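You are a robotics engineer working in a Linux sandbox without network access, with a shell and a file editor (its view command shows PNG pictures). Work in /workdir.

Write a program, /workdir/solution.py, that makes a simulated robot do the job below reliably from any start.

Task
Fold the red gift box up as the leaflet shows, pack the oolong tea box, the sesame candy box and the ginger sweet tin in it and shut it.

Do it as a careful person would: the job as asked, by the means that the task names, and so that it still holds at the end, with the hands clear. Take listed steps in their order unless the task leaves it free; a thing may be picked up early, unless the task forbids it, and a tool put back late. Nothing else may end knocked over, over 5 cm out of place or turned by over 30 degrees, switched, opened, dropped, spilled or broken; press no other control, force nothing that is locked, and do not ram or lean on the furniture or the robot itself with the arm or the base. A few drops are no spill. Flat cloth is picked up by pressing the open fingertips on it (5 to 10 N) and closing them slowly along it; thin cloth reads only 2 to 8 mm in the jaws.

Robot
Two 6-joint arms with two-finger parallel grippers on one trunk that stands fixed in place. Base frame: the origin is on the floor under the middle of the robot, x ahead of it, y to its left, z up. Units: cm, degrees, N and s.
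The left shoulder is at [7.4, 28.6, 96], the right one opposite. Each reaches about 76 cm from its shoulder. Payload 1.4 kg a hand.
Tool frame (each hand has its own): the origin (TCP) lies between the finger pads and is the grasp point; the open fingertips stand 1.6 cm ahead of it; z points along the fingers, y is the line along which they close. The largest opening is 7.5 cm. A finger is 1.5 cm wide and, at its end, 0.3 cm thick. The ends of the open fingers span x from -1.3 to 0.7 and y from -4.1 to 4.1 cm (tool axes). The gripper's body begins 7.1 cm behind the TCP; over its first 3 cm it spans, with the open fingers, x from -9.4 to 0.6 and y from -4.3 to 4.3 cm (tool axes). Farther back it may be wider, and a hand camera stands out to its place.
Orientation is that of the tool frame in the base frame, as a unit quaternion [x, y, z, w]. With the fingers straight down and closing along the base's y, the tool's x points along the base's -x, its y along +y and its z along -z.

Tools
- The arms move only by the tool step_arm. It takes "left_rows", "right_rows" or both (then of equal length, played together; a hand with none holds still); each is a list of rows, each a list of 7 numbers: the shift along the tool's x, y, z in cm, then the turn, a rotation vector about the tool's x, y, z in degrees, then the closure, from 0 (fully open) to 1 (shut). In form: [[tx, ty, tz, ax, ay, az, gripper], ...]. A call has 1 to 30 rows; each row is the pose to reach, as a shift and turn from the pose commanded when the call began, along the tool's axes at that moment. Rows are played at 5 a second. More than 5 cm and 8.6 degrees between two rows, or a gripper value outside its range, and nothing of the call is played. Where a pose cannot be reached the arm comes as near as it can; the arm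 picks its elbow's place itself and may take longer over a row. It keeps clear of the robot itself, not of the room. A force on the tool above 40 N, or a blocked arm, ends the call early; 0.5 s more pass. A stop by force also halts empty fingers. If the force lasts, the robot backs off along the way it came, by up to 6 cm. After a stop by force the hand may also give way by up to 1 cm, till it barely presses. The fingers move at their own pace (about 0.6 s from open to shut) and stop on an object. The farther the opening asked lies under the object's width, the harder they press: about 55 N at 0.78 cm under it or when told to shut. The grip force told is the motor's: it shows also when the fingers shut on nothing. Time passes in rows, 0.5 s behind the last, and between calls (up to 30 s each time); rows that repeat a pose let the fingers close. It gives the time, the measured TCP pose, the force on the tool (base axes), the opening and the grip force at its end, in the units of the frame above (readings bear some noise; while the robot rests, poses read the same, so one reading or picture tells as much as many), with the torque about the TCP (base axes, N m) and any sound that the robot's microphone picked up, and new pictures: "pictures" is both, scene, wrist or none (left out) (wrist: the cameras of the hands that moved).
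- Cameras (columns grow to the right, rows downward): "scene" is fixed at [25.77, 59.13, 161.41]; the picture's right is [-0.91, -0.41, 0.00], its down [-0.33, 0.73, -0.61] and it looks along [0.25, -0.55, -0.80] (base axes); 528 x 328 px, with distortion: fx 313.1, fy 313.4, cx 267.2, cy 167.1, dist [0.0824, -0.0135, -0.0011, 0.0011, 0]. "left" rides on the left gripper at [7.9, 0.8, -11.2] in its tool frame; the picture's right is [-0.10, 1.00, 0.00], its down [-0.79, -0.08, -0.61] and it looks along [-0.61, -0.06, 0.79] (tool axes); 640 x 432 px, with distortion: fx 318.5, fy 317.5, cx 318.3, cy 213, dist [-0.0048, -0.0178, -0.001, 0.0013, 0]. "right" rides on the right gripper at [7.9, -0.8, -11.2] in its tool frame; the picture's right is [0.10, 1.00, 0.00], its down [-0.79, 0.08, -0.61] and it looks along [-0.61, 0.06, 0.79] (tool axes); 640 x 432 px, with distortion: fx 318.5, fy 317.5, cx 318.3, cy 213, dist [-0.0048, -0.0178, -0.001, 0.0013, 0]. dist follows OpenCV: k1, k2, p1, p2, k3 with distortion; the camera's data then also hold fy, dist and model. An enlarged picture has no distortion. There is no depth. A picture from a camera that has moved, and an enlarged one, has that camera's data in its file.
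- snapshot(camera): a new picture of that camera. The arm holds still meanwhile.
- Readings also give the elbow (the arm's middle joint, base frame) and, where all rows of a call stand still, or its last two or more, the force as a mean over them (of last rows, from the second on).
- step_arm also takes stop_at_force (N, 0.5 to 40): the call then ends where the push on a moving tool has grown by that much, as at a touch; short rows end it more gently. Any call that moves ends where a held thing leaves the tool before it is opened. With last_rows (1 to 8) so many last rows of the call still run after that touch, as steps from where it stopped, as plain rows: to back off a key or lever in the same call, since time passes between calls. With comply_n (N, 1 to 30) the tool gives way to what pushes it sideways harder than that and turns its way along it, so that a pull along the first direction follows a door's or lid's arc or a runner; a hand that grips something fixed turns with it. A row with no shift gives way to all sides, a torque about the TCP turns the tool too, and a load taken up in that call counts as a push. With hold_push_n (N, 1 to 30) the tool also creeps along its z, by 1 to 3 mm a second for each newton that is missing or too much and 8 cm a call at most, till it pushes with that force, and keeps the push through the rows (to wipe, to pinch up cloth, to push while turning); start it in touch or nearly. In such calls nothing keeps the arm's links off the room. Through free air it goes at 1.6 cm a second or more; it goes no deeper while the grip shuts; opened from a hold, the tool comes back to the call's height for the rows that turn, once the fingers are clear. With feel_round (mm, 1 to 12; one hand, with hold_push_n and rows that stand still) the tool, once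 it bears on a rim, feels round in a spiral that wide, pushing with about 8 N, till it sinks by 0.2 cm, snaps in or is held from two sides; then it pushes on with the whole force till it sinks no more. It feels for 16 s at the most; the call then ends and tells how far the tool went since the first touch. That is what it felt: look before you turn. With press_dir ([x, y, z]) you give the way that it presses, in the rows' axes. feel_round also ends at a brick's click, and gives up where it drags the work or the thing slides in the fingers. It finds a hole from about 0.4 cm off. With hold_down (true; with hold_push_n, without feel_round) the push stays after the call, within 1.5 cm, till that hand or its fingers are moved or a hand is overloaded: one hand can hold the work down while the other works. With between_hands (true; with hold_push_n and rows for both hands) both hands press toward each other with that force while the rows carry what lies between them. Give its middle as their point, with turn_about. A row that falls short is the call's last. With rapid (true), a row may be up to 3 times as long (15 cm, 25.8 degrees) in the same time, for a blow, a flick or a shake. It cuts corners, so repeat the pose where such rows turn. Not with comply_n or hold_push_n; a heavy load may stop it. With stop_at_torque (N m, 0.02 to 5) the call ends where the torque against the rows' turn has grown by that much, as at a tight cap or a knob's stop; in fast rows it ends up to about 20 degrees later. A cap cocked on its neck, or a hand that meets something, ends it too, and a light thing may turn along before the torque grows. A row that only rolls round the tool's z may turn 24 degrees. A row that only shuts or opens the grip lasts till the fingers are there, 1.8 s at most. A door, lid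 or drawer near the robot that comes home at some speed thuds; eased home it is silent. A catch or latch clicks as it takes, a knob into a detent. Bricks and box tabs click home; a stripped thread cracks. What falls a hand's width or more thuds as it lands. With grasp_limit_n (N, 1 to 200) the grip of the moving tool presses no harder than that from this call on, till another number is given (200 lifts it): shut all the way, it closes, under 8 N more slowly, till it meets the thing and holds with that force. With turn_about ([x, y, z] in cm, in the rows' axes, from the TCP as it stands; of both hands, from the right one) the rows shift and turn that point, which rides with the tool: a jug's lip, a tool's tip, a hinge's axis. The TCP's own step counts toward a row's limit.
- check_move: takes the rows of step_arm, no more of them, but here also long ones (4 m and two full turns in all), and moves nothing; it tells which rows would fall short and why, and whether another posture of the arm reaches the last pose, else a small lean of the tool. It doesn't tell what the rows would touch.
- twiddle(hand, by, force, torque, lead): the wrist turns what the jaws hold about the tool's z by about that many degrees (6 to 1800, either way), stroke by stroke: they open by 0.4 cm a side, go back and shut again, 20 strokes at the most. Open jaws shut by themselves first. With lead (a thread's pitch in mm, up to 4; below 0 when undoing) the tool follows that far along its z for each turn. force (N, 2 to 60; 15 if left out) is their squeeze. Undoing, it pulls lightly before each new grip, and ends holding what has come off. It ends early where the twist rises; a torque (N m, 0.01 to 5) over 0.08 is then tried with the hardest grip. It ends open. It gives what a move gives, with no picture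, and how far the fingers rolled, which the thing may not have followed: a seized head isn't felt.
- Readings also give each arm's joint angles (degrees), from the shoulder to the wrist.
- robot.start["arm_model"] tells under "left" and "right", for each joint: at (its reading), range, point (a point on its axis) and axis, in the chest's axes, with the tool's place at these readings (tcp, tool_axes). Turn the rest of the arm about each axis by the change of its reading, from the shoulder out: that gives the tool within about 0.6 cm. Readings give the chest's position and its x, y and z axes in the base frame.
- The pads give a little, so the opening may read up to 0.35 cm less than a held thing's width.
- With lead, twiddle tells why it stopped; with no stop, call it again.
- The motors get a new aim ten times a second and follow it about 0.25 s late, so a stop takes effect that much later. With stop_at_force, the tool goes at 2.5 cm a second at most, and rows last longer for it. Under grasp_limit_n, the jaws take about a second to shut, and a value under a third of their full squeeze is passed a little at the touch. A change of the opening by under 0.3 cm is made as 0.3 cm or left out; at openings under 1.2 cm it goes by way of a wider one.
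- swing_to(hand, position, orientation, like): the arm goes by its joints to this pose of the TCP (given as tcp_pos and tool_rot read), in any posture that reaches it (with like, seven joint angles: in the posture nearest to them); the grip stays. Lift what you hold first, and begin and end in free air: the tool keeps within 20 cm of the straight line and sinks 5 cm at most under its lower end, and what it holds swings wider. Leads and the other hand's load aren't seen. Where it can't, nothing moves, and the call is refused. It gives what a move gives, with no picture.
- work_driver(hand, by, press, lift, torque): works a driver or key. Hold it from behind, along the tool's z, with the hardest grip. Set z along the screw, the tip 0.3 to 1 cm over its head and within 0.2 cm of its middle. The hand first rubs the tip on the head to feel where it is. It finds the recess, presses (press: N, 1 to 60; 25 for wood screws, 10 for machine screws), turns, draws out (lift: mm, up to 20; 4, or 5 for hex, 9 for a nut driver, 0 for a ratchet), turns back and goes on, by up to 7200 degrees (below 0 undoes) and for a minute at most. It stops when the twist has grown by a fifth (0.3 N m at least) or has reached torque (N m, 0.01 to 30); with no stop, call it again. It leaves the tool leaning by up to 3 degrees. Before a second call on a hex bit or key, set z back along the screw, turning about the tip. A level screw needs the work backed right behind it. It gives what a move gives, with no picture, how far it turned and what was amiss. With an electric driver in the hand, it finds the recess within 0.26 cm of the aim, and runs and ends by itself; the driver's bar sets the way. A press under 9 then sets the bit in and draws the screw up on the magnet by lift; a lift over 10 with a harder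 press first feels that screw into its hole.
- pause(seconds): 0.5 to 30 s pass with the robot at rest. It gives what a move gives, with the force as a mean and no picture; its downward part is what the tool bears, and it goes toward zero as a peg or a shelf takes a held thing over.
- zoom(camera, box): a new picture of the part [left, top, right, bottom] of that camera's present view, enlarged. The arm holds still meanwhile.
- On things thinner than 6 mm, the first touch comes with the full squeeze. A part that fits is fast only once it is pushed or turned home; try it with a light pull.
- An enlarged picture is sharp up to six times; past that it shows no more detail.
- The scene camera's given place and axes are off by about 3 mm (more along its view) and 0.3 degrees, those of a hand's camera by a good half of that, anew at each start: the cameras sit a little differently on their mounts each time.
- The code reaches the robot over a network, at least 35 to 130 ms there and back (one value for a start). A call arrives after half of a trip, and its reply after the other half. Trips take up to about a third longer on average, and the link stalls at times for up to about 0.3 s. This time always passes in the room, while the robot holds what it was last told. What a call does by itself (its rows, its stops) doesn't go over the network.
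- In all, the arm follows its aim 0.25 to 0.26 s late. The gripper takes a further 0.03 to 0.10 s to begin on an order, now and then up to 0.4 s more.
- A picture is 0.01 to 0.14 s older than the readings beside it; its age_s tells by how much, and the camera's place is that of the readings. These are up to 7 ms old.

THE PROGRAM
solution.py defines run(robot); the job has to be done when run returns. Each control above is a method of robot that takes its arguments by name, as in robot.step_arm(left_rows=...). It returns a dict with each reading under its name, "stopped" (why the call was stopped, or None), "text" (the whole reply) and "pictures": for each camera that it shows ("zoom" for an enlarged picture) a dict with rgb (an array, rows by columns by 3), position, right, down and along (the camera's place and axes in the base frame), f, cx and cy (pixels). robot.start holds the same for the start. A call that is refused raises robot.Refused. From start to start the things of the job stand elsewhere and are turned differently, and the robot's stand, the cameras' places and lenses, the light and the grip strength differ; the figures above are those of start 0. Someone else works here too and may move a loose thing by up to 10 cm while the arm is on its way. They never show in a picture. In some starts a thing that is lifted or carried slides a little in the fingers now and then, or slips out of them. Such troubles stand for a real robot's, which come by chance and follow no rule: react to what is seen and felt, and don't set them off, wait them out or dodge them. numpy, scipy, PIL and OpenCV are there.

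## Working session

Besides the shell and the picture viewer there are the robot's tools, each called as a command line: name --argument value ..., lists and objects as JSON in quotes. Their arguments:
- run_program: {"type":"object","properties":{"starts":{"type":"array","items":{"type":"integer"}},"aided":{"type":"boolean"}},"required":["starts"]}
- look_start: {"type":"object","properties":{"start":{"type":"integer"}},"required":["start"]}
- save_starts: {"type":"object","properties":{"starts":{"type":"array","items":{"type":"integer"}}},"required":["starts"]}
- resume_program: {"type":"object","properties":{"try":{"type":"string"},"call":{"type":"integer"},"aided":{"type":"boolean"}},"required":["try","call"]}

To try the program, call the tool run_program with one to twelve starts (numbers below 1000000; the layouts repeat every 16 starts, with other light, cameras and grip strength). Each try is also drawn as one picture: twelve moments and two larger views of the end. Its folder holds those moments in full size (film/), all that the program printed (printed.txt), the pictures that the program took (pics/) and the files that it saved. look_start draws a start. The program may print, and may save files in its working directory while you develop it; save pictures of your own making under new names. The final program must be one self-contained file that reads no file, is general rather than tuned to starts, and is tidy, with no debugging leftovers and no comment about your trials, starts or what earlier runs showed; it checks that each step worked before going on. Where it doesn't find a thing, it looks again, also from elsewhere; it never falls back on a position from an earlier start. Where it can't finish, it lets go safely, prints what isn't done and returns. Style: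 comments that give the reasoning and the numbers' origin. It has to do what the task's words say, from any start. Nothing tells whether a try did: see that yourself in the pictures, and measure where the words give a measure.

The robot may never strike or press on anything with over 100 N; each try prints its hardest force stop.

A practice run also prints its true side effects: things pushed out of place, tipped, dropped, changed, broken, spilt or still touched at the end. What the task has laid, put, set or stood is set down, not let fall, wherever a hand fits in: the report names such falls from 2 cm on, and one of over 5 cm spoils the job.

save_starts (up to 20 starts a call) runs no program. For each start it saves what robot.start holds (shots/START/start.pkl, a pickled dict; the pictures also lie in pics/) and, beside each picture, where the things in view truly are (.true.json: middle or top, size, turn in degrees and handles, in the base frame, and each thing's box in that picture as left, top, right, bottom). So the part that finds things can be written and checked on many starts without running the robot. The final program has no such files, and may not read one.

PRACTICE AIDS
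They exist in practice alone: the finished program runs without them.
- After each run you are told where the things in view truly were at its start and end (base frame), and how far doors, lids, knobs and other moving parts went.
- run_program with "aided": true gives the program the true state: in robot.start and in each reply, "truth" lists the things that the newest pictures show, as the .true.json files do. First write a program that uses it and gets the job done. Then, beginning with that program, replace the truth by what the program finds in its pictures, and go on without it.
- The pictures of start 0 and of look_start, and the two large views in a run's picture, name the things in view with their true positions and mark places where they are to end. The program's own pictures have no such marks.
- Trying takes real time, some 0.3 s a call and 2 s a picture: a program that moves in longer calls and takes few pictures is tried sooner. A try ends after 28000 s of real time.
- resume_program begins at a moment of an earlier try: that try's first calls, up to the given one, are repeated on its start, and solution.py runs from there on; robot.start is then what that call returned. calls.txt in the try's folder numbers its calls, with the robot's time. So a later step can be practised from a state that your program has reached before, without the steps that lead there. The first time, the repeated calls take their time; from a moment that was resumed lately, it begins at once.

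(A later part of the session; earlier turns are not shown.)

```bash
cd /workdir && cat s5_fold.py | sed -n 720,1060p; cat s7_run.py
```

```text
    A crease that has been bent further is too soft to raise the outer wall with.
    """
    s = END[hand]
    R = aimed(90 + 90 * s, 10, 270)
    point = finger(R, (-s, 0, 0))

    def pad(x, z, inward=0, up=0):
        return b.at((s * x, -2, z), R, 0, point, (-s * inward, 0, up))

    def on_edge(a, force):
        inward = vec(-s * cos(a), 0, -sin(a))
        turned = rot_x(min(a / 2, 24)) @ aimed(90 + 90 * s, ramp(a, (0, 10), (50, 15)), 270)
        return b.at(vec(s * 17.45, -2, z0) - ramp(a, (45, 7), (80, 6.5)) * inward, turned, 0, point,
                    force * inward + min(3, a / 5) * vec(-s * sin(a), 0, cos(a)))

    b.approach(hand, lambda: pad(26, 7))
    b.move(hand, pad(25.8, 2), pad(25.6, .1), pad(25.6, .1, 0, -3), speed=1.5)
    b.look(hand)
    z0 = b.tip(hand, point)[2]
    b.move(hand, pad(24.55, z0, 4, -3), pad(24.55, z0, push, -3), speed=.6)
    b.look(hand)
    b.move(hand, *[on_edge(a, push) for a in (0, 2, 4, 7, 10, 15)], speed=.4)
    for a in range(20, 66, 5):
        b.track(hand, on_edge(a, ramp(a, (45, push - 1), (60, 4))), speed=.6, free=True)
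        if s * b.tip(hand, point)[0] < 18.1:    # the outer wall buckles up, and lets the hand run on
            break
    if s * b.tip(hand, point)[0] > 17:
        b.wait(8)
    b.relax(hand)
    b.move(hand, on_edge(50, 0), pad(25, 6), pad(26, 9), speed=1.5)
    b.see(hand, guess=dict(zip(side_hinges(hand), ((0, 2), (3, 4), (26, 20)))))


def stand_back_wall(b, hand):
    """Folding the ears has pushed the back wall outward; push it upright again by the lid's wing."""
    s, start = END[hand], b.angle('back wall')
    R = aimed(90 + s * 50, 45, 270 + s * 30)

    def behind(angle, away=0, push=0):
        place = b.box.point(hand + ' lid wing', (s * 13, 20.5, -.8), {'back wall': angle})
        return b.at(place + (s * away, 0, away / 2), R, 1, force=(0, -push, 0))

    b.approach(hand, lambda: behind(start - 8, 5))
    b.move(hand, behind(start - 8), speed=2)
    b.track(hand, *[behind(a, push=1.5) for a in (start, (start + 88) / 2, 88, 91)], speed=1)
    b.relax(hand)
    b.move(hand, behind(86), behind(78), behind(78, 5), speed=1.5)
    b.see(hand, guess={'back wall': (88, 4), 'lid': (b.angle('lid'), 3)})


def on_side(b, hand, outer, bend, radius, push=0, back=0, gap=None):
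    """A fingertip on the outer face of the inner wall, which stands at `bend` to the outer wall.
    With `gap`, the jaws are open till the other fingertip stands so far outside the outer wall."""
    s, hinges, turned = END[hand], side_hinges(hand), outer + bend
    tilt = ramp(turned, (40, 50), (75, 48), (110, 40), (145, 30), (175, 27), (195, 18), (215, 7), (230, 0))
    R = rot_x(ramp(turned, (40, 15), (140, 33), (240, 40))) @ aimed(90 + 90 * s, tilt, 270)
    angles = dict(zip(hinges, (outer, min(bend / 6, 12), bend - min(bend / 6, 12))))
    flat = (s * (17.8 + radius), ramp(turned, (150, -2), (230, 0)), -.25 - back)
    place = np.maximum(b.box.point(hinges[2], flat, angles), (-99, -99, .7))
    closure = 1 if gap is None else closure_for((10.5 + 6.8 * cos(outer) + gap - s * place[0]) / cos(tilt))
    return b.at(place, R, closure, finger(R, (s, 0, 0), closure), push * b.box.normal(hinges[2], angles))


def raise_side(b, hand, radius):
    """Raise the outer wall by a push on the inner wall; gives the bend between the two, or 0.

    Only close to the inner crease does the push have so much more leverage about the outer crease
    that this one gives first. Half way up the jaws open, to end astride the wall.
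    """
    hinges = side_hinges(hand)
    outer, bend = b.angle(hinges[0]), b.angle(*hinges[1:])
    bent, half = np.clip(bend + 28, 62, 85), max(55, outer + 7)

    def side(*how, **more):
        return on_side(b, hand, *how, **more)

    far, off = ramp(outer + bend, (90, 8.5), (130, 4.3)), ramp(outer + bend, (40, 1.5), (130, 3))
    b.approach(hand, lambda: side(outer, bend, far, back=off))
    b.track(hand, side(outer, bend, (far + 5) / 2, back=1.4), side(outer, bend, 5, back=1), speed=1.5)
    b.track(hand, *[side(*how) for how in np.linspace((outer, bend, 5, 1), (outer, bent, radius, 3), 5)[1:]],
            *[side(a, bent, radius, 4) for a in np.arange(half, outer + 4, -8)[::-1]], speed=1.5)
    b.see(hand, guess=dict(zip(hinges, ((half - 3, 25), (9, 5), (bent - 12, 20)))))
    if b.angle(hinges[0]) < half - 22:
        return 0
    bent = np.clip(b.angle(*hinges[1:]) + 15, 45, bent)
    b.move(hand, *[side(half, bent, 2.9, 4, gap=gap) for gap in np.arange(-1, 5)], speed=.5)
    b.track(hand, *[side(a, bent, 2.9, 4, gap=4) for a in np.arange(90, half, -10)[::-1]], speed=1.5)
    return bent


def hoist_side(b, hand):
    """An inner crease that has gone soft does not take the outer wall along. Then the inner wall
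    is pinched, and the outer one pulled up to 80, of which about 40 stay."""
    s, hinges = END[hand], side_hinges(hand)
    start = b.angle(hinges[0]), b.angle(*hinges[1:])

    def pinch(outer, bend, closure=1, back=0):
        R = aimed(90 + 90 * s, 90 - outer - bend, 270) @ rot_y(-30)
        place = b.box.point(hinges[2], (s * 22.6, -1, 0), dict(zip(hinges, (outer, 0, bend))))
        return b.at(place, R, closure, vec(0, 0, back))

    b.approach(hand, lambda: pinch(*start, .4, 6))
    b.track(hand, pinch(*start, .4, 4), pinch(*start, .4), speed=1.5)
    b.move(hand, *[pinch(*start)] * 3, grasp_limit_n=45)
    if b.width(hand) > .08:
        b.track(hand, *[pinch(*angles) for angles in np.linspace(start, (80, 28), 9)[1:]], speed=1.5)
        b.wait(15)
        b.relax(hand)
        start = 42, 52
        b.move(hand, pinch(62, 40), pinch(*start), speed=1.5)
    b.move(hand, *[pinch(*start, .4)] * 3, pinch(*start, .4, 6), speed=2)
    b.see(hand, guess=dict(zip(hinges, ((start[0], 20), (5, 5), (start[1], 15)))))


def regrasp_side(b, hand):
    """A wall that has sprung back from a failed try is taken between the fingers from above."""
    hinges = side_hinges(hand)
    outer, bend = b.angle(hinges[0]), b.angle(*hinges[1:])
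    b.approach(hand, lambda: on_side(b, hand, outer, bend, 3.5, back=4, gap=2))
    b.track(hand, on_side(b, hand, outer, bend, 3.5, back=1, gap=2),
            *[on_side(b, hand, a, max(176 - a, bend + 8), 3.5, 2, gap=-.3)
              for a in np.arange(90, min(outer - 5, 89), -10)[::-1]], speed=1, grasp_limit_n=40)
    return min(130, max(86, bend + 8))


def roll_side(b, hand, radius):
    """Roll the inner wall over the ears into the box; the second finger keeps the outer wall up."""
    hinges = side_hinges(hand)
    bent = raise_side(b, hand, radius) if b.angle(*hinges) < 125 else regrasp_side(b, hand)
    if not bent:
        return False
    for a in np.arange(138, bent + 4, -11)[::-1]:
        if a > 120 and b.grip.angle < 90:
            b.grip.stand()
        b.track(hand, on_side(b, hand, 90, a, ramp(a, (80, 3), (138, 4.3)), ramp(a, (110, 5), (138, 3)),
                              gap=ramp(a, (75, 2.2), (105, .4))), speed=.7, turn=4, grasp_limit_n=40)
    # The camera sees little of a wall between the fingers, but a wall that has caught on the
    # ears holds the fingertips up and apart.
    b.box.angles.update(zip(hinges, (89, 13, 122)))
    return b.tip(hand)[2] < 5.8 and b.width(hand) < 5.3


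def on_hem(b, hand, x, y, z, width, press=0, lean=38):
    """Jaws astride the side wall; with their tips 2.7 cm up, the root of the fingers bears on its top."""
    goal = b.at((END[hand] * x, y, z), rot_x(lean) @ aimed(0, 0, 270), closure_for(width), force=(0, 0, -press))
    goal.on = vec(.6, 0, -6)
    return goal


def close_hem(b, hand):
    """Squeeze the doubled wall till it is three cards thick: only then are the tabs over the slots."""
    for width, y, z in ((3.3, .8, 3.6), (2.1, 1.4, 3.2)):
        b.track(hand, *[on_hem(b, hand, 10.6 - width / 2, y, z, width)] * 2, speed=.7, grasp_limit_n=40)
    b.relax(hand)
    heard, shut = '', 0
    for squeeze in (25, 35, *[45] * 3, *[60] * 13) * (b.width(hand) < 4):
        heard += b.move(hand, *[on_hem(b, hand, 9.9, 1.4, 3.1, 0, -4 * (squeeze > 30))] * 7, grasp_limit_n=squeeze)
        shut = b.width(hand) < .93
        # Tabs that scrape the floor have to lift the inner wall, which the pads let it do only when loose.
        heard += b.move(hand, *[on_hem(b, hand, 9.9, 1.4, 2.9, 0, 3)] * 4, speed=.5, grasp_limit_n=2)
        if shut and b.now[hand + '_gripper_force'] < 8:
            break
    return shut, heard


def click_side(b, hand):
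    """Close the doubled wall and press it down till its tabs click into the floor.

    Rubbing to and fro along the wall keeps the pads' friction from carrying the push. The last
    push is one that the robot's own limit of 40 N ends.
    """
    shut, heard = close_hem(b, hand)
    for press in (8, 14, 20, 25, 29, 33, 36, 39, 42, 48) * shut:
        seated = 'click' in heard and press > 20     # one more push after the click takes the top down flat
        rub = (0, 0, 0) if press < 20 else (0, .6, .6, -.6, -.6, .6, .6, -.6, -.6, 0)
        try:
            heard += b.move(hand, *[on_hem(b, hand, 9.9, 1.4 + y, 1.8, 0, min(press, 33) if seated else press)
                                    for y in rub], speed=.7, grasp_limit_n=2 + press % 2)
        except Bumped as stop:
            heard += str(stop)
            break
        if seated:
            break
    unloaded = on_hem(b, hand, 10, 1.4, 2.7, 0)
    unloaded.closure = None     # a hand that lets go while it presses would fall on the wall
    b.move(hand, unloaded, unloaded, speed=1)
    if 'click' not in heard:
        return False
    b.move(hand, *[on_hem(b, hand, 9.5, 1.4, 3, 4)] * 3, grasp_limit_n=40)
    b.move(hand, on_hem(b, hand, 9.5, -3.5, 12, 4))
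    return True


def side_keys(b, hand):
    s = END[hand]
    R = aimed(90 + 90 * s, 10, 270)
    ear = min(b.angle(hand + ' back ear'), -15)
    goals = [on_ear(b, hand, 'back', ear, clear=1.5), on_ear(b, hand, 'back', ear, back=4.5, clear=1.8),
             on_ear(b, hand, 'back', 150), on_ear(b, hand, 'front', 150),
             b.at((s * 26, -2, 1), R, 0, finger(R, (-s, 0, 0))), on_side(b, hand, 0, 30, 8.5, back=1.5),
             on_side(b, hand, 90, 80, 3, gap=4), on_hem(b, hand, 9.9, 1.4, 2, 1)]
    return [(hand, goal) for goal in goals] + [(h, Grip.pose(b.box, h, False)) for h in END if h != hand]


RIGHT_PLACE = (44, 22, -88)     # the box's right end and flat side wall lie before the right arm
LEFT_PLACE = (44.5, 12.5, -90)


def end_ears(b, hand):
    """While the first ears are folded the front wall leans outward, to give the hand room."""
    usual, angle = (RIGHT_PLACE, 81) if hand == 'right' else (LEFT_PLACE, 90.5)
    place = b.best_place(usual, side_keys(b, hand))
    if b.grip:
        hold(b, b.grip.hand, place)
    hold(b, OTHER[hand], place, angle)
    fold_ears(b, hand)


def end_wall(b, hand):
    hinges = side_hinges(hand)
    if hand == 'right':
        b.grip.press(85)
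    for push, radius in ((9, 2.5), (10, 2), (11, 2.5), (9, 2), (10, 2.5)):
        if b.angle(*hinges) < 15:
            attempt(b, hand, lift_side, hand, push)
        if b.angle(*hinges) < 15:
            continue
        if b.angle(hinges[0]) < 20 and b.angle(*hinges[1:]) > 48:
            attempt(b, hand, hoist_side, hand)
        if hand == 'right' and b.angle('back wall') < 87.5 and b.angle(*hinges) < 125:
            attempt(b, hand, stand_back_wall, hand)
        if attempt(b, hand, roll_side, hand, radius) and attempt(b, hand, click_side, hand):
            b.box.angles.update(dict.fromkeys(hinges + [hand + ' front ear', hand + ' back ear', 'back wall'], 90.))
            b.park(hand)
            return
        outer, top, inner = (b.angle(name) for name in hinges)
        b.back_off(hand)
        b.see(hand, guess=dict(zip(hinges, ((.6 * max(outer - 10, 0), 25), (top, 15), (.65 * inner, 25)))))
    raise Stuck(f'the tabs of the {hand} wall do not click in')


# -------------------------------------------------------------------------------------- the lid

def on_tuck(b, lid, tuck, radius=4.1, closure=1):
    """The left hand's pinch on the tuck flap; `lid` is the lid's angle to the table."""
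    flat = (-4 - .7 * (radius - 4.1), TUCK_CREASE + radius, 0)
    place = b.box.point('tuck flap', flat, {'lid': lid - b.angle('back wall'), 'tuck flap': tuck})
    return b.at(place, rot_x(max(lid + tuck, 100) - 90) @ rot_y(-35) @ DOWN, closure, np.zeros(3))


def twist_tuck(b):
    lid, tuck = b.angle('back wall', 'lid'), b.angle('tuck flap')
    b.approach('left', lambda: on_tuck(b, lid, tuck, 11, .4))
    b.track('left', on_tuck(b, lid, tuck, 8.5, .4), on_tuck(b, lid, tuck, 4.1, .4), speed=2)
    b.move('left', *[on_tuck(b, lid, tuck)] * 2, grasp_limit_n=45)
    if b.width('left') > .08:
        b.track('left', *[on_tuck(b, *angles) for angles in np.linspace((lid, tuck), (56, 101), 9)[1:]], speed=1.5)
        b.wait(25)
        b.relax('left')
        lid, tuck = 77, 58
        b.move('left', on_tuck(b, 64, 82), on_tuck(b, 72, 66), on_tuck(b, lid, tuck), speed=1.5)
    b.move('left', *[on_tuck(b, lid, tuck, closure=.55)] * 2)
    b.move('left', on_tuck(b, lid, tuck, 10, .55), speed=2)
    b.see('left', guess={'lid': (lid - b.angle('back wall'), 8), 'tuck flap': (tuck, 15)})


def fold_tuck(b):
    """Fold the tuck flap while bending the lid back, which opens the box for packing. The flap is
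    left springy (about 58): its push on the front wall is what will keep the lid shut."""
    hold(b, 'right', wide=True)
    for _ in range(4):
        attempt(b, 'left', twist_tuck)
        if b.angle('tuck flap') > 45 and b.angle('lid') < -4:
            b.park('left')
            return
    raise Stuck('the tuck flap does not stay folded')


def astride(b, lid, tuck, force=(0, 0), width=JAWS, back=0):
    """The left hand astride the tuck's crease, its front finger 3.7 cm down the flap's outer face."""
    R = rot_x(ramp(lid + tuck, (137, 17), (180, 6), (195, 0), (215, -9), (276, 48))) @ rot_y(-27) @ DOWN
    angles, closure = {'lid': lid - b.angle('back wall'), 'tuck flap': tuck}, closure_for(width)
    place = b.box.point('tuck flap', (0, TUCK_CREASE + 3.7, -.2 - back), angles)
    return b.at(place, R, closure, finger(R, (0, 1, 0), closure), (0, *force))


def on_lid(b, lid, press, tilt, width=JAWS, back=0):
    """The left hand's rear finger on the lid, near the tuck's crease."""
    R, closure = rot_x(tilt) @ rot_y(-27) @ DOWN, closure_for(width)
    place = b.box.point('lid', (0, 23, -.2 - back), {'lid': lid - b.angle('back wall')})
    return b.at(place, R, closure, finger(R, (0, -1, 0), closure), (0, 0, -press))


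def close_lid(b):
    """The flap only passes behind the front wall when it is folded beyond 105. So lid and flap are
    held as a V between the fingers, which also leaves no net push that would slide the box."""
    def pushing(lid, tuck, push, width=JAWS):
        return astride(b, lid, tuck, (-push * sin(lid + tuck), push * cos(lid + tuck)), width)

    lid, tuck = b.angle('back wall', 'lid'), b.angle('tuck flap')
    gain = ramp(lid, (80, 1), (130, 0))     # a lid that leans forward already has no room to follow
    b.approach('left', lambda: astride(b, lid, tuck, back=3))
    b.move('left', astride(b, lid, tuck, back=1), speed=2)
    way = zip((0, 1, 2, 5, 8, 10), (*np.linspace(tuck, 94, 4), 101, 106), (1, 3, 4, 5, 6, 6))
    b.track('left', *[pushing(lid + gain * more, t, push) for more, t, push in way], speed=1)
    b.move('left', *[pushing(lid + gain * 10, 106, 6, width) for width in (6.8, 6.1, 5.4, 4.7)], speed=1)
    way = ((13, 108, 4.4), (17, 112, 4.1), (21, 115, 4.1))
    b.track('left', *[astride(b, lid + gain * more, t, (1, -6), width) for more, t, width in way], speed=1)
    way = [*np.arange(142, lid + gain * 21 + 2, -6)[::-1], 147]
    b.track('left', *[astride(b, a, 115, (0, ramp(a, (100, -6), (150, -4))), 4.1) for a in way], speed=1)
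    b.see('left', guess={'lid': (50, 15), 'tuck flap': (122, 20)}, moved=2)
    if b.angle('tuck flap') > 104:
        b.track('left', *[astride(b, a, 115, (0, -4), 4.1) for a in (152, 156, 159)], speed=1)
        # Turning the hand upright about the rear fingertip lets the flap spring against the wall.
        b.move('left', *[on_lid(b, 160, 5, *how) for how in ((42, 4.4), (35, 4.9), (29, 5.8), (22, JAWS))], speed=1)
        way = ((164, 6), (169, 7), (174, 8), (179, 9), (181, 14))
        b.track('left', *[on_lid(b, a, press, ramp(a, (160, 22), (180, 10))) for a, press in way], speed=1, free=True)
        b.wait(30)      # the lid's crease sets while it is held down
        b.relax('left')
        b.move('left', *[on_lid(b, 178, 0, 10, back=back) for back in (0, 2, 8)], speed=1)
    else:
        p, R = b.pose('left')
        b.move('left', *[Goal(p, R, 0)] * 3)
        b.back_off('left', 10)
    b.see('left', guess={'lid': (88, 30), 'tuck flap': (90, 20)}, moved=2)


def shut(b):
    keys = [('left', astride(b, *angles, back=back)) for *angles, back in ((79, 58, 3), (100, 115, 0), (159, 115, 0))]
    place = b.best_place((41, 11, -92), keys + [(h, Grip.pose(b.box, h, True)) for h in ('left',)])
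    hold(b, 'left', place, wide=True)
    let_go(b)
    for _ in range(4):
        attempt(b, 'left', close_lid)
        if b.angle('lid') > 83:
            b.park('left')
            return
    raise Stuck('the lid does not stay shut')


# -------------------------------------------------------------------------------------- the job

def job():
    """The leaflet's order: long walls, then ears and side wall at each end, then the lid."""
    return [('lay the blank out', lay_out),
            ('raise the front wall', front_wall),
            ('raise the back wall', back_wall),
            *[(f'{what} on the {hand}', step, hand) for hand in ('right', 'left')
              for what, step in (('fold the ears in', end_ears), ('lock the side wall', end_wall))],
            ("fold the lid's tuck flap", fold_tuck),
            ('set the box ready for packing', make_ready),
            *[(f'pack the {item.name}', pack, item) for item in items()],
            *[(f"fold the lid's {hand} wing", fold_wing, hand) for hand in END],
            ('shut the lid', shut)]


def hands_off(b):
    """Let go of the box and take both hands away."""
    b.grip = None
    for hand in END:
        if b.pose(hand)[0][2] < TABLE + 20:
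            b.back_off(hand)
    b.park(*END)


def carry_out(b, step, *arguments):
    """Each step goes by what it sees of the box, so after a stop it can simply be begun again."""
    for _ in range(2):
        try:
            return step(b, *arguments)
        except (Bumped, b.robot.Refused):
            hands_off(b)
            if b.box:
                b.see(*END, moved=3)
    step(b, *arguments)


def run(robot):
    b, steps = Bot(robot), job()
    try:
        while steps:
            carry_out(b, *steps[0][1:])
            steps.pop(0)
        print('The box is folded, packed and shut.')
    except (Stuck, Bumped, robot.Refused) as trouble:
        reason = trouble if isinstance(trouble, Stuck) else 'an arm is stopped again and again'
        print(f'Giving up: {reason}. Not done: ' + '; '.join(step[0] for step in steps) + '.')
        try:
            hands_off(b)
        except (Bumped, robot.Refused):
            print('The hands could not be drawn back all the way.')
```

```bash
cd /workdir && cat s3_see.py | sed -n 95,364p
```

```text
    Classes go by the logarithms of red/green and green/blue, which shade leaves unchanged:
    wood reads (0.17, 0.3), the red card (0.9, 0.1) and the arms (0, 0).
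    """

    def __init__(self, picture, gains, pivot=None, error=(0,) * 6, doubt=(1e-3, 1e-3)):
        self.picture, self.hits = picture, 0
        self.pivot = np.array(picture['position'] if pivot is None else pivot, float)
        self.error, self.prior, self.doubt = np.array(error, float), np.array(error, float), np.repeat(doubt, 3)
        r, g, b = cv2.split((cv2.GaussianBlur(picture['rgb'].astype(np.float32), (0, 0), .6) + 4) * gains)
        self.rg, self.gb = np.log(r / g), np.log(g / b)
        self.red = np.float32((self.rg > .62) & (self.gb < .35 + .3 * (self.rg - .62)))
        self.pale = np.float32((self.rg < .5) & (self.gb > .16) & (g > 38))     # wood, or cut card
        self.wood = np.float32((np.abs(self.rg - .2) < .11) & (np.abs(self.gb - .36) < .13) & (g > 50))
        self.level = g - .42 * r        # about 0 on red card, however it is lit
        self.grey = np.float32(np.hypot(self.rg, self.gb) < .2)
        self.evidence = None

    def colour(self, name):
        rg, gb = self.rg, self.gb
        return np.float32({'green': (rg < -.2) & (gb > .1), 'yellow': (gb > .72) & (rg > 0) & (rg < .48),
                           'orange': (gb > .7) & (rg > .52) & (rg < .95)}[name])

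    def from_above(self, image, height=0):
        return sample(image, map_pixels(self.camera(), height))

    def camera(self):
        R = from_vector(self.error[3:])
        axes = {k: R @ np.array(self.picture[k]) for k in ('right', 'down', 'along')}
        position = self.pivot + self.error[:3] + R @ (np.array(self.picture['position']) - self.pivot)
        return {**self.picture, **axes, 'position': position}

    def painted(self, frames, names):
        """Where these panels are, in a picture a quarter as wide."""
        camera, mask = self.camera(), np.zeros(np.array(self.red.shape) // 4, np.uint8)
        rims = [RIM[name] @ frames[name][0][:, :2].T + frames[name][1] for name in names]
        points = np.vstack(rims)
        pixels = np.int32(4 * project(camera, points).clip(-3000, 3000) - 6)
        ahead, ends = (points - camera['position']) @ camera['along'] > 2, np.cumsum([len(rim) for rim in rims])
        for u, kept in zip(np.split(pixels, ends[:-1]), np.split(ahead, ends[:-1])):
            if kept.sum() > 2:
                cv2.fillConvexPoly(mask, u[kept], 1, shift=4)
        return mask

    def weigh(self, box):
        """Each quarter-size pixel's say on whether card is there, in square cm: red for, and other
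        colours against, but for the arms, the lid's print and the things to pack, which hide card.
        Beyond the table there is red furniture."""
        camera, (height, width) = self.camera(), np.array(self.red.shape) // 4
        bright = cv2.dilate(np.float32((self.gb > .65) | (self.rg < -.25)), np.ones((5, 5), np.uint8))
        red, cover = (cv2.resize(image[:4 * height, :4 * width], (width, height), interpolation=cv2.INTER_AREA)
                      for image in (self.red, np.maximum(self.grey, bright)))
        v, u = 4 * np.mgrid[:height, :width][..., None] + 1.5
        rays = camera['along'] + ((u - camera['cx']) * camera['right'] + (v - camera['cy']) * camera['down']) / camera['f']
        x, y, _ = (camera['position'] + rays * (TABLE - camera['position'][2]) / np.minimum(rays[..., 2:], -1e-3)).T
        on_table = ((x < 74) & (y > -49) & (y < 70) & (x > 10)).T
        area = (4 * np.linalg.norm(box.origin - camera['position']) / camera['f']) ** 2
        self.evidence = np.float32(area * (red * on_table - np.maximum(1 - red - cover, 0)))


def best_match(inside, around, polygons, turns):
    """The place (x, y, heading) on the map at which the polygons cover most of `inside` and a
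    2 cm rim round them most of `around`, and that sum for each square cm of the polygons."""
    best = (None, -np.inf)
    for turn in turns:
        shape = np.zeros((320, 320), np.uint8)      # drawn four times finer than the map
        for polygon in polygons:
            cv2.fillConvexPoly(shape, np.int32(4 * (polygon @ rot_z(turn)[1::-1, :2].T) + 162), 1)
        shape, wider = (cv2.resize(np.float32(image), (80, 80), interpolation=cv2.INTER_AREA)
                        for image in (shape, cv2.dilate(shape, np.ones((17, 17), np.uint8))))
        score = sum(cv2.filter2D(np.float32(image), -1, kernel, borderType=cv2.BORDER_CONSTANT)
                    for image, kernel in ((inside, shape), (around, wider - shape)))
        score = score[15:70] / shape.sum()          # beyond x = 70 stands the leaflet
        i, j = np.unravel_index(score.argmax(), score.shape)
        if score[i, j] > best[1]:
            best = vec(*MAP[15 + i, j], turn), score[i, j]
    return best


def visible(frames, camera, shape, among=EVERY_SAMPLE):
    """The samples that should show as an edge of red: their numbers, places, pixels and normals."""
    middle, out, up = border_points(frames, among)
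    eye = camera['position']
    up = up * np.sign(((eye - middle) * up).sum(1))[:, None]
    P = middle + HALF_CARD * up
    distance = np.linalg.norm(eye - P, axis=1)
    ray = (eye - P) / distance[:, None]
    u, along, beyond = project(camera, np.array([P, P + .05 * np.cross(up, out), P + .05 * out]))
    n = (along - u) @ ((0, -1), (1, 0)) / (np.linalg.norm(along - u, axis=1)[:, None] + 1e-9)
    n *= np.sign(((beyond - u) * n).sum(1))[:, None]
    i = np.flatnonzero(((P - eye) @ camera['along'] > 4) & (u > 4).all(1) & (u < np.array(shape[1::-1]) - 5).all(1)
                       & ((ray * up).sum(1) > .13))
    pixel, across = distance[i] / camera['f'], n[i, :1] * camera['right'] + n[i, 1:] * camera['down']
    inside = ray_hits(frames, eye, P[i] - 2.5 * pixel[:, None] * across)
    inside[SAMPLE_PANEL[among[i]], np.arange(len(i))] = np.inf
    cut_face = 2 * HALF_CARD * np.abs((up[i] * across).sum(1)) * ((ray[i] * out[i]).sum(1) > 0)
    outside = ray_hits(frames, eye, P[i] + (cut_face + .1 + 2 * pixel)[:, None] * across).min(0)
    kind = SAMPLE_KIND[among[i]]
    shows_cut = (kind == 2) | (kind == 1) & (cut_face > 1.5 * pixel)
    i = i[(inside.min(0) > 1) & (np.isinf(outside) | shows_cut & (outside > 1))]
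    return among[i], P[i], u[i], n[i]


def find_edges(view, u, n, reach):
    """Along each normal, how many pixels away red card gives way to wood or to a pale cut edge."""
    s = np.arange(-reach - 3, reach + 3.01, .5)
    line = u[:, None] + n[:, None] * s[None, :, None]
    level, red, pale = (sample(image, line) for image in (view.level, view.red, view.pale))
    pale_beyond = np.maximum(np.maximum(pale[:, 12:], pale[:, 10:-2]), pale[:, 8:-4])
    rise = (level[:, 7:-5] - level[:, 5:-7]) * ((red[:, :-12] > .5) & (pale_beyond > .5))
    s = s[6:-6]
    best = ((.9 * np.minimum(rise, 25) + .1 * rise) * (1 - .5 * np.abs(s) / reach)).argmax(1)
    weight = np.maximum(rise, 0) ** 2 * (np.abs(s - s[best, None]) <= 1.01)
    return (weight * s).sum(1) / (weight.sum(1) + 1e-9), rise[np.arange(len(u)), best] > 5


def edge_score(view, frames, among=EVERY_SAMPLE, tolerance=.25):
    """A point for each sample on an edge in the picture, less some for each that is not, unless
    an arm covers the spot."""
    camera = view.camera()
    i, P, u, n = visible(frames, camera, view.red.shape, among)
    if not len(i):
        return 0
    width = np.clip(tolerance * camera['f'] / np.linalg.norm(P - camera['position'], axis=1), 1.5, 5)
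    off, found = find_edges(view, u, n, 8)
    hidden = sample(view.grey, u[:, None] + n[:, None] * vec(-4, 0, 4)[:, None]).max(1)
    return np.where(found, 1.4 * np.exp(-.5 * (off / width) ** 2) - .4, -.4 * (1 - hidden)).sum()


def refine(box, views, hinges, moved, reaches, prior=None, among=EVERY_SAMPLE):
    """Fit the cameras' errors, the box's place and the hinges (name: doubt) to the edges found."""
    def state(b):
        return np.r_[b.place, [b.angles[name] for name in hinges]]

    prior, count = state(prior or box), 3 + len(hinges)
    doubt = np.r_[moved, moved, 3 * moved, list(hinges.values()), np.concatenate([v.doubt for v in views])]
    for reach in reaches:
        frames, rows, offsets = box.frames(), [], []
        for m, view in enumerate(views):
            camera = view.camera()
            i, P, u, n = visible(frames, camera, view.red.shape, among)
            view.hits = 0
            if not len(i):
                continue
            off, found = find_edges(view, u, n, reach)
            i, P, n, off = i[found], P[found], n[found], off[found]
            view.hits = int((np.abs(off) < 1.5).sum())
            d = P - camera['position']
            z = d @ camera['along']
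            across = n[:, :1] * camera['right'] + n[:, 1:] * camera['down']
            slope = camera['f'] / z[:, None] * (across - ((across * d).sum(1) / z)[:, None] * camera['along'])
            J = np.zeros((len(i), len(doubt)))
            J[:, :2], J[:, 2] = slope[:, :2], np.radians(np.cross(P - box.origin, slope)[:, 2])
            for j, name in enumerate(hinges):
                parent, point, axis = PANELS[name][:3]
                R, t = frames[parent]
                J[:, 3 + j] = np.radians(np.cross(P - t - R @ vec(*point, 0), slope) @ (R @ axis)) * TURNS_WITH[name][i]
            turning = np.radians(np.cross(P - view.pivot - view.error[:3], slope))
            J[:, count + 6 * m:count + 6 * m + 6] = -np.c_[slope, turning]
            # An edge is good to 1.5 pixels and the model to 1.5 mm; creases are less sharp.
            weight = np.where(SAMPLE_KIND[i] > 0, 1, .5) / np.hypot(1.5, .15 * camera['f'] / z)
            rows.append(J * weight[:, None])
            offsets.append(off * weight)
        if not rows:
            return
        J, off = np.vstack(rows), np.concatenate(offsets)
        strayed = np.r_[state(box) - prior, np.concatenate([v.error - v.prior for v in views])]
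        step = np.zeros(len(doubt))
        for scale in (reach / 4, reach / 7, reach / 10):
            trust = 1 / (1 + ((off - J @ step) / max(scale, .4)) ** 2)
            step = np.linalg.solve(J.T @ (J * trust[:, None]) + np.diag(doubt ** -2.),
                                   J.T @ (trust * off) - strayed / doubt ** 2)
        box.place += step[:3]
        for name, change in zip(hinges, step[3:]):
            box.angles[name] += change
        for view, change in zip(views, step[count:].reshape(-1, 6)):
            view.error += change


def creeping(box, doubt, names=HINGES):
    """Folded card never keeps its angle exactly."""
    return {name: doubt for name in names if abs(box.angles.get(name, 0)) > 3}


def settle(box, views, moved, names=NAMES, elsewhere=()):
    """Fit the box's place and the cameras' errors to these panels. A wide search can fasten on
    wrong edges, so what it finds counts only if it explains more of the pictures than a narrow one."""
    among = np.flatnonzero(np.isin(SAMPLE_PANEL, [NAMES.index(name) for name in names]))
    errors, hinges, tried = [view.error.copy() for view in views], creeping(box, 2, names), []
    narrow, wide = (8, 5, 3, 3), (32, 20, 12, 7, 4, 3)
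    for place, reaches in ((box.place, narrow), (box.place, wide), *[(place, wide[1:]) for place in elsewhere]):
        trial = Box(place, box.angles)
        for view, error in zip(views, errors):
            view.error = error.copy()
        refine(trial, views, hinges, moved, reaches, among=among)
        strayed = np.concatenate([(view.error - view.prior) / view.doubt for view in views]
                                 + [[(trial.angles[name] - box.angles[name]) / 4 for name in hinges]])
        score = sum(edge_score(view, trial.frames(), among, .1) for view in views) - 3 * strayed @ strayed
        score -= 5 * np.log1p((((trial.place - box.place) / (1, 1, 3) / max(moved, 1)) ** 2).sum())
        tried.append((score, trial, [(view.error, view.hits) for view in views]))
    _, best, fits = max(tried, key=lambda t: t[0])
    box.place, box.angles = best.place, best.angles
    for view, fit in zip(views, fits):
        view.error, view.hits = fit


def register(box, view):
    settle(box.copy(), [view], 1e-3)


def other_places(box, view, still):
    """If panels that have not been turned lie where the picture shows none, the box may have been
    moved: gives the place at which its outline suits the picture better, if there is one."""
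    def cost(place):
        return -(view.evidence * view.painted(Box(place, box.angles).frames(), NAMES)).sum()

    missing = -(view.evidence * view.painted(box.frames(), still)).clip(None, 0).sum()
    if missing < 6:
        return []
    axes = np.diag([1, 1, 3])
    starts = [box.place] + [box.place + (7 * cos(a), 7 * sin(a), 0) for a in range(0, 360, 60) if missing > 20]
    best = min((descend(cost, start, axes, (3, 1.5)) for start in starts), key=cost)
    best = descend(cost, best, axes, (.8, .4))
    return [best] if cost(best) < cost(box.place) - 8 else []


def scan(box, views, axis, guess, doubts, spread):
    """Turn hinges together (name: share) to where outline and edges suit the pictures best."""
    name = next(iter(axis))
    moving, frames = hung_on(name), box.frames()
    among = np.flatnonzero(TURNS_WITH[name])
    stride = 1 + len(among) // 150
    open_to = [view.evidence * (1 - view.painted(frames, [x for x in NAMES if x not in moving])) for view in views]

    def score(turn):
        angles = {x: box.angles[x] + share * turn for x, share in axis.items()}
        frames = Box(box.place, {**box.angles, **angles}).frames()
        return (sum(1.5 * (free * view.painted(frames, moving)).sum() + stride * edge_score(view, frames, among[::stride])
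                    for view, free in zip(views, open_to))
                - 4 * sum(np.log1p(((angle - guess[x]) / doubts[x]) ** 2) for x, angle in angles.items()))

    def possible(turn):
        return all((-75 if 'ear' in x or x in ('lid', 'tuck flap') else -8) < box.angles[x] + share * turn < 170
                   for x, share in axis.items())

    turns = [turn for turn in np.arange(-(spread // 4), spread // 4 + 1) * 4 if turn == 0 or possible(turn)]
    best = max(turns, key=score)
    best = max(best + vec(0, -2, -1, 1, 2), key=score)
    for x, share in axis.items():
        box.angles[x] += share * best


def follow(box, views, hinges, moved):
    """Fit the box to the pictures; the first is the scene's. `hinges` (name: doubt) have been turned."""
    loose = [name for name in HINGES if hinges.get(name, 0) > 4]
    still = [name for name in NAMES if not any(name in hung_on(x) for x in loose)]
    for view in views:
        view.weigh(box)
    guess = dict(box.angles)
    settle(box, views, moved, still, other_places(box, views[0], still))
    # A panel can also turn while the one that hangs on it keeps its direction.
    axes = [{name: 1} for name in loose if 'top' not in name]
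    axes += [{a: 1, c: -1} for a in loose for c in loose if c in hung_on(a)[1:] and 'ear' not in c and 'top' not in a + c]
    for first in (True, False)[:len(axes)]:
        for axis in axes:
            doubt = min(hinges[name] for name in axis)
            scan(box, views, axis, guess, hinges, (180 if doubt >= 7 else 3 * doubt) if first else 12)
    prior = Box(box.place, {**guess, **{name: box.angles[name] for name in loose}})
    doubts = {**creeping(box, 1.5), **{name: min(doubt, 5) for name, doubt in hinges.items()}}
    refine(box, views, doubts, moved, (10, 6, 4, 3), prior)
```

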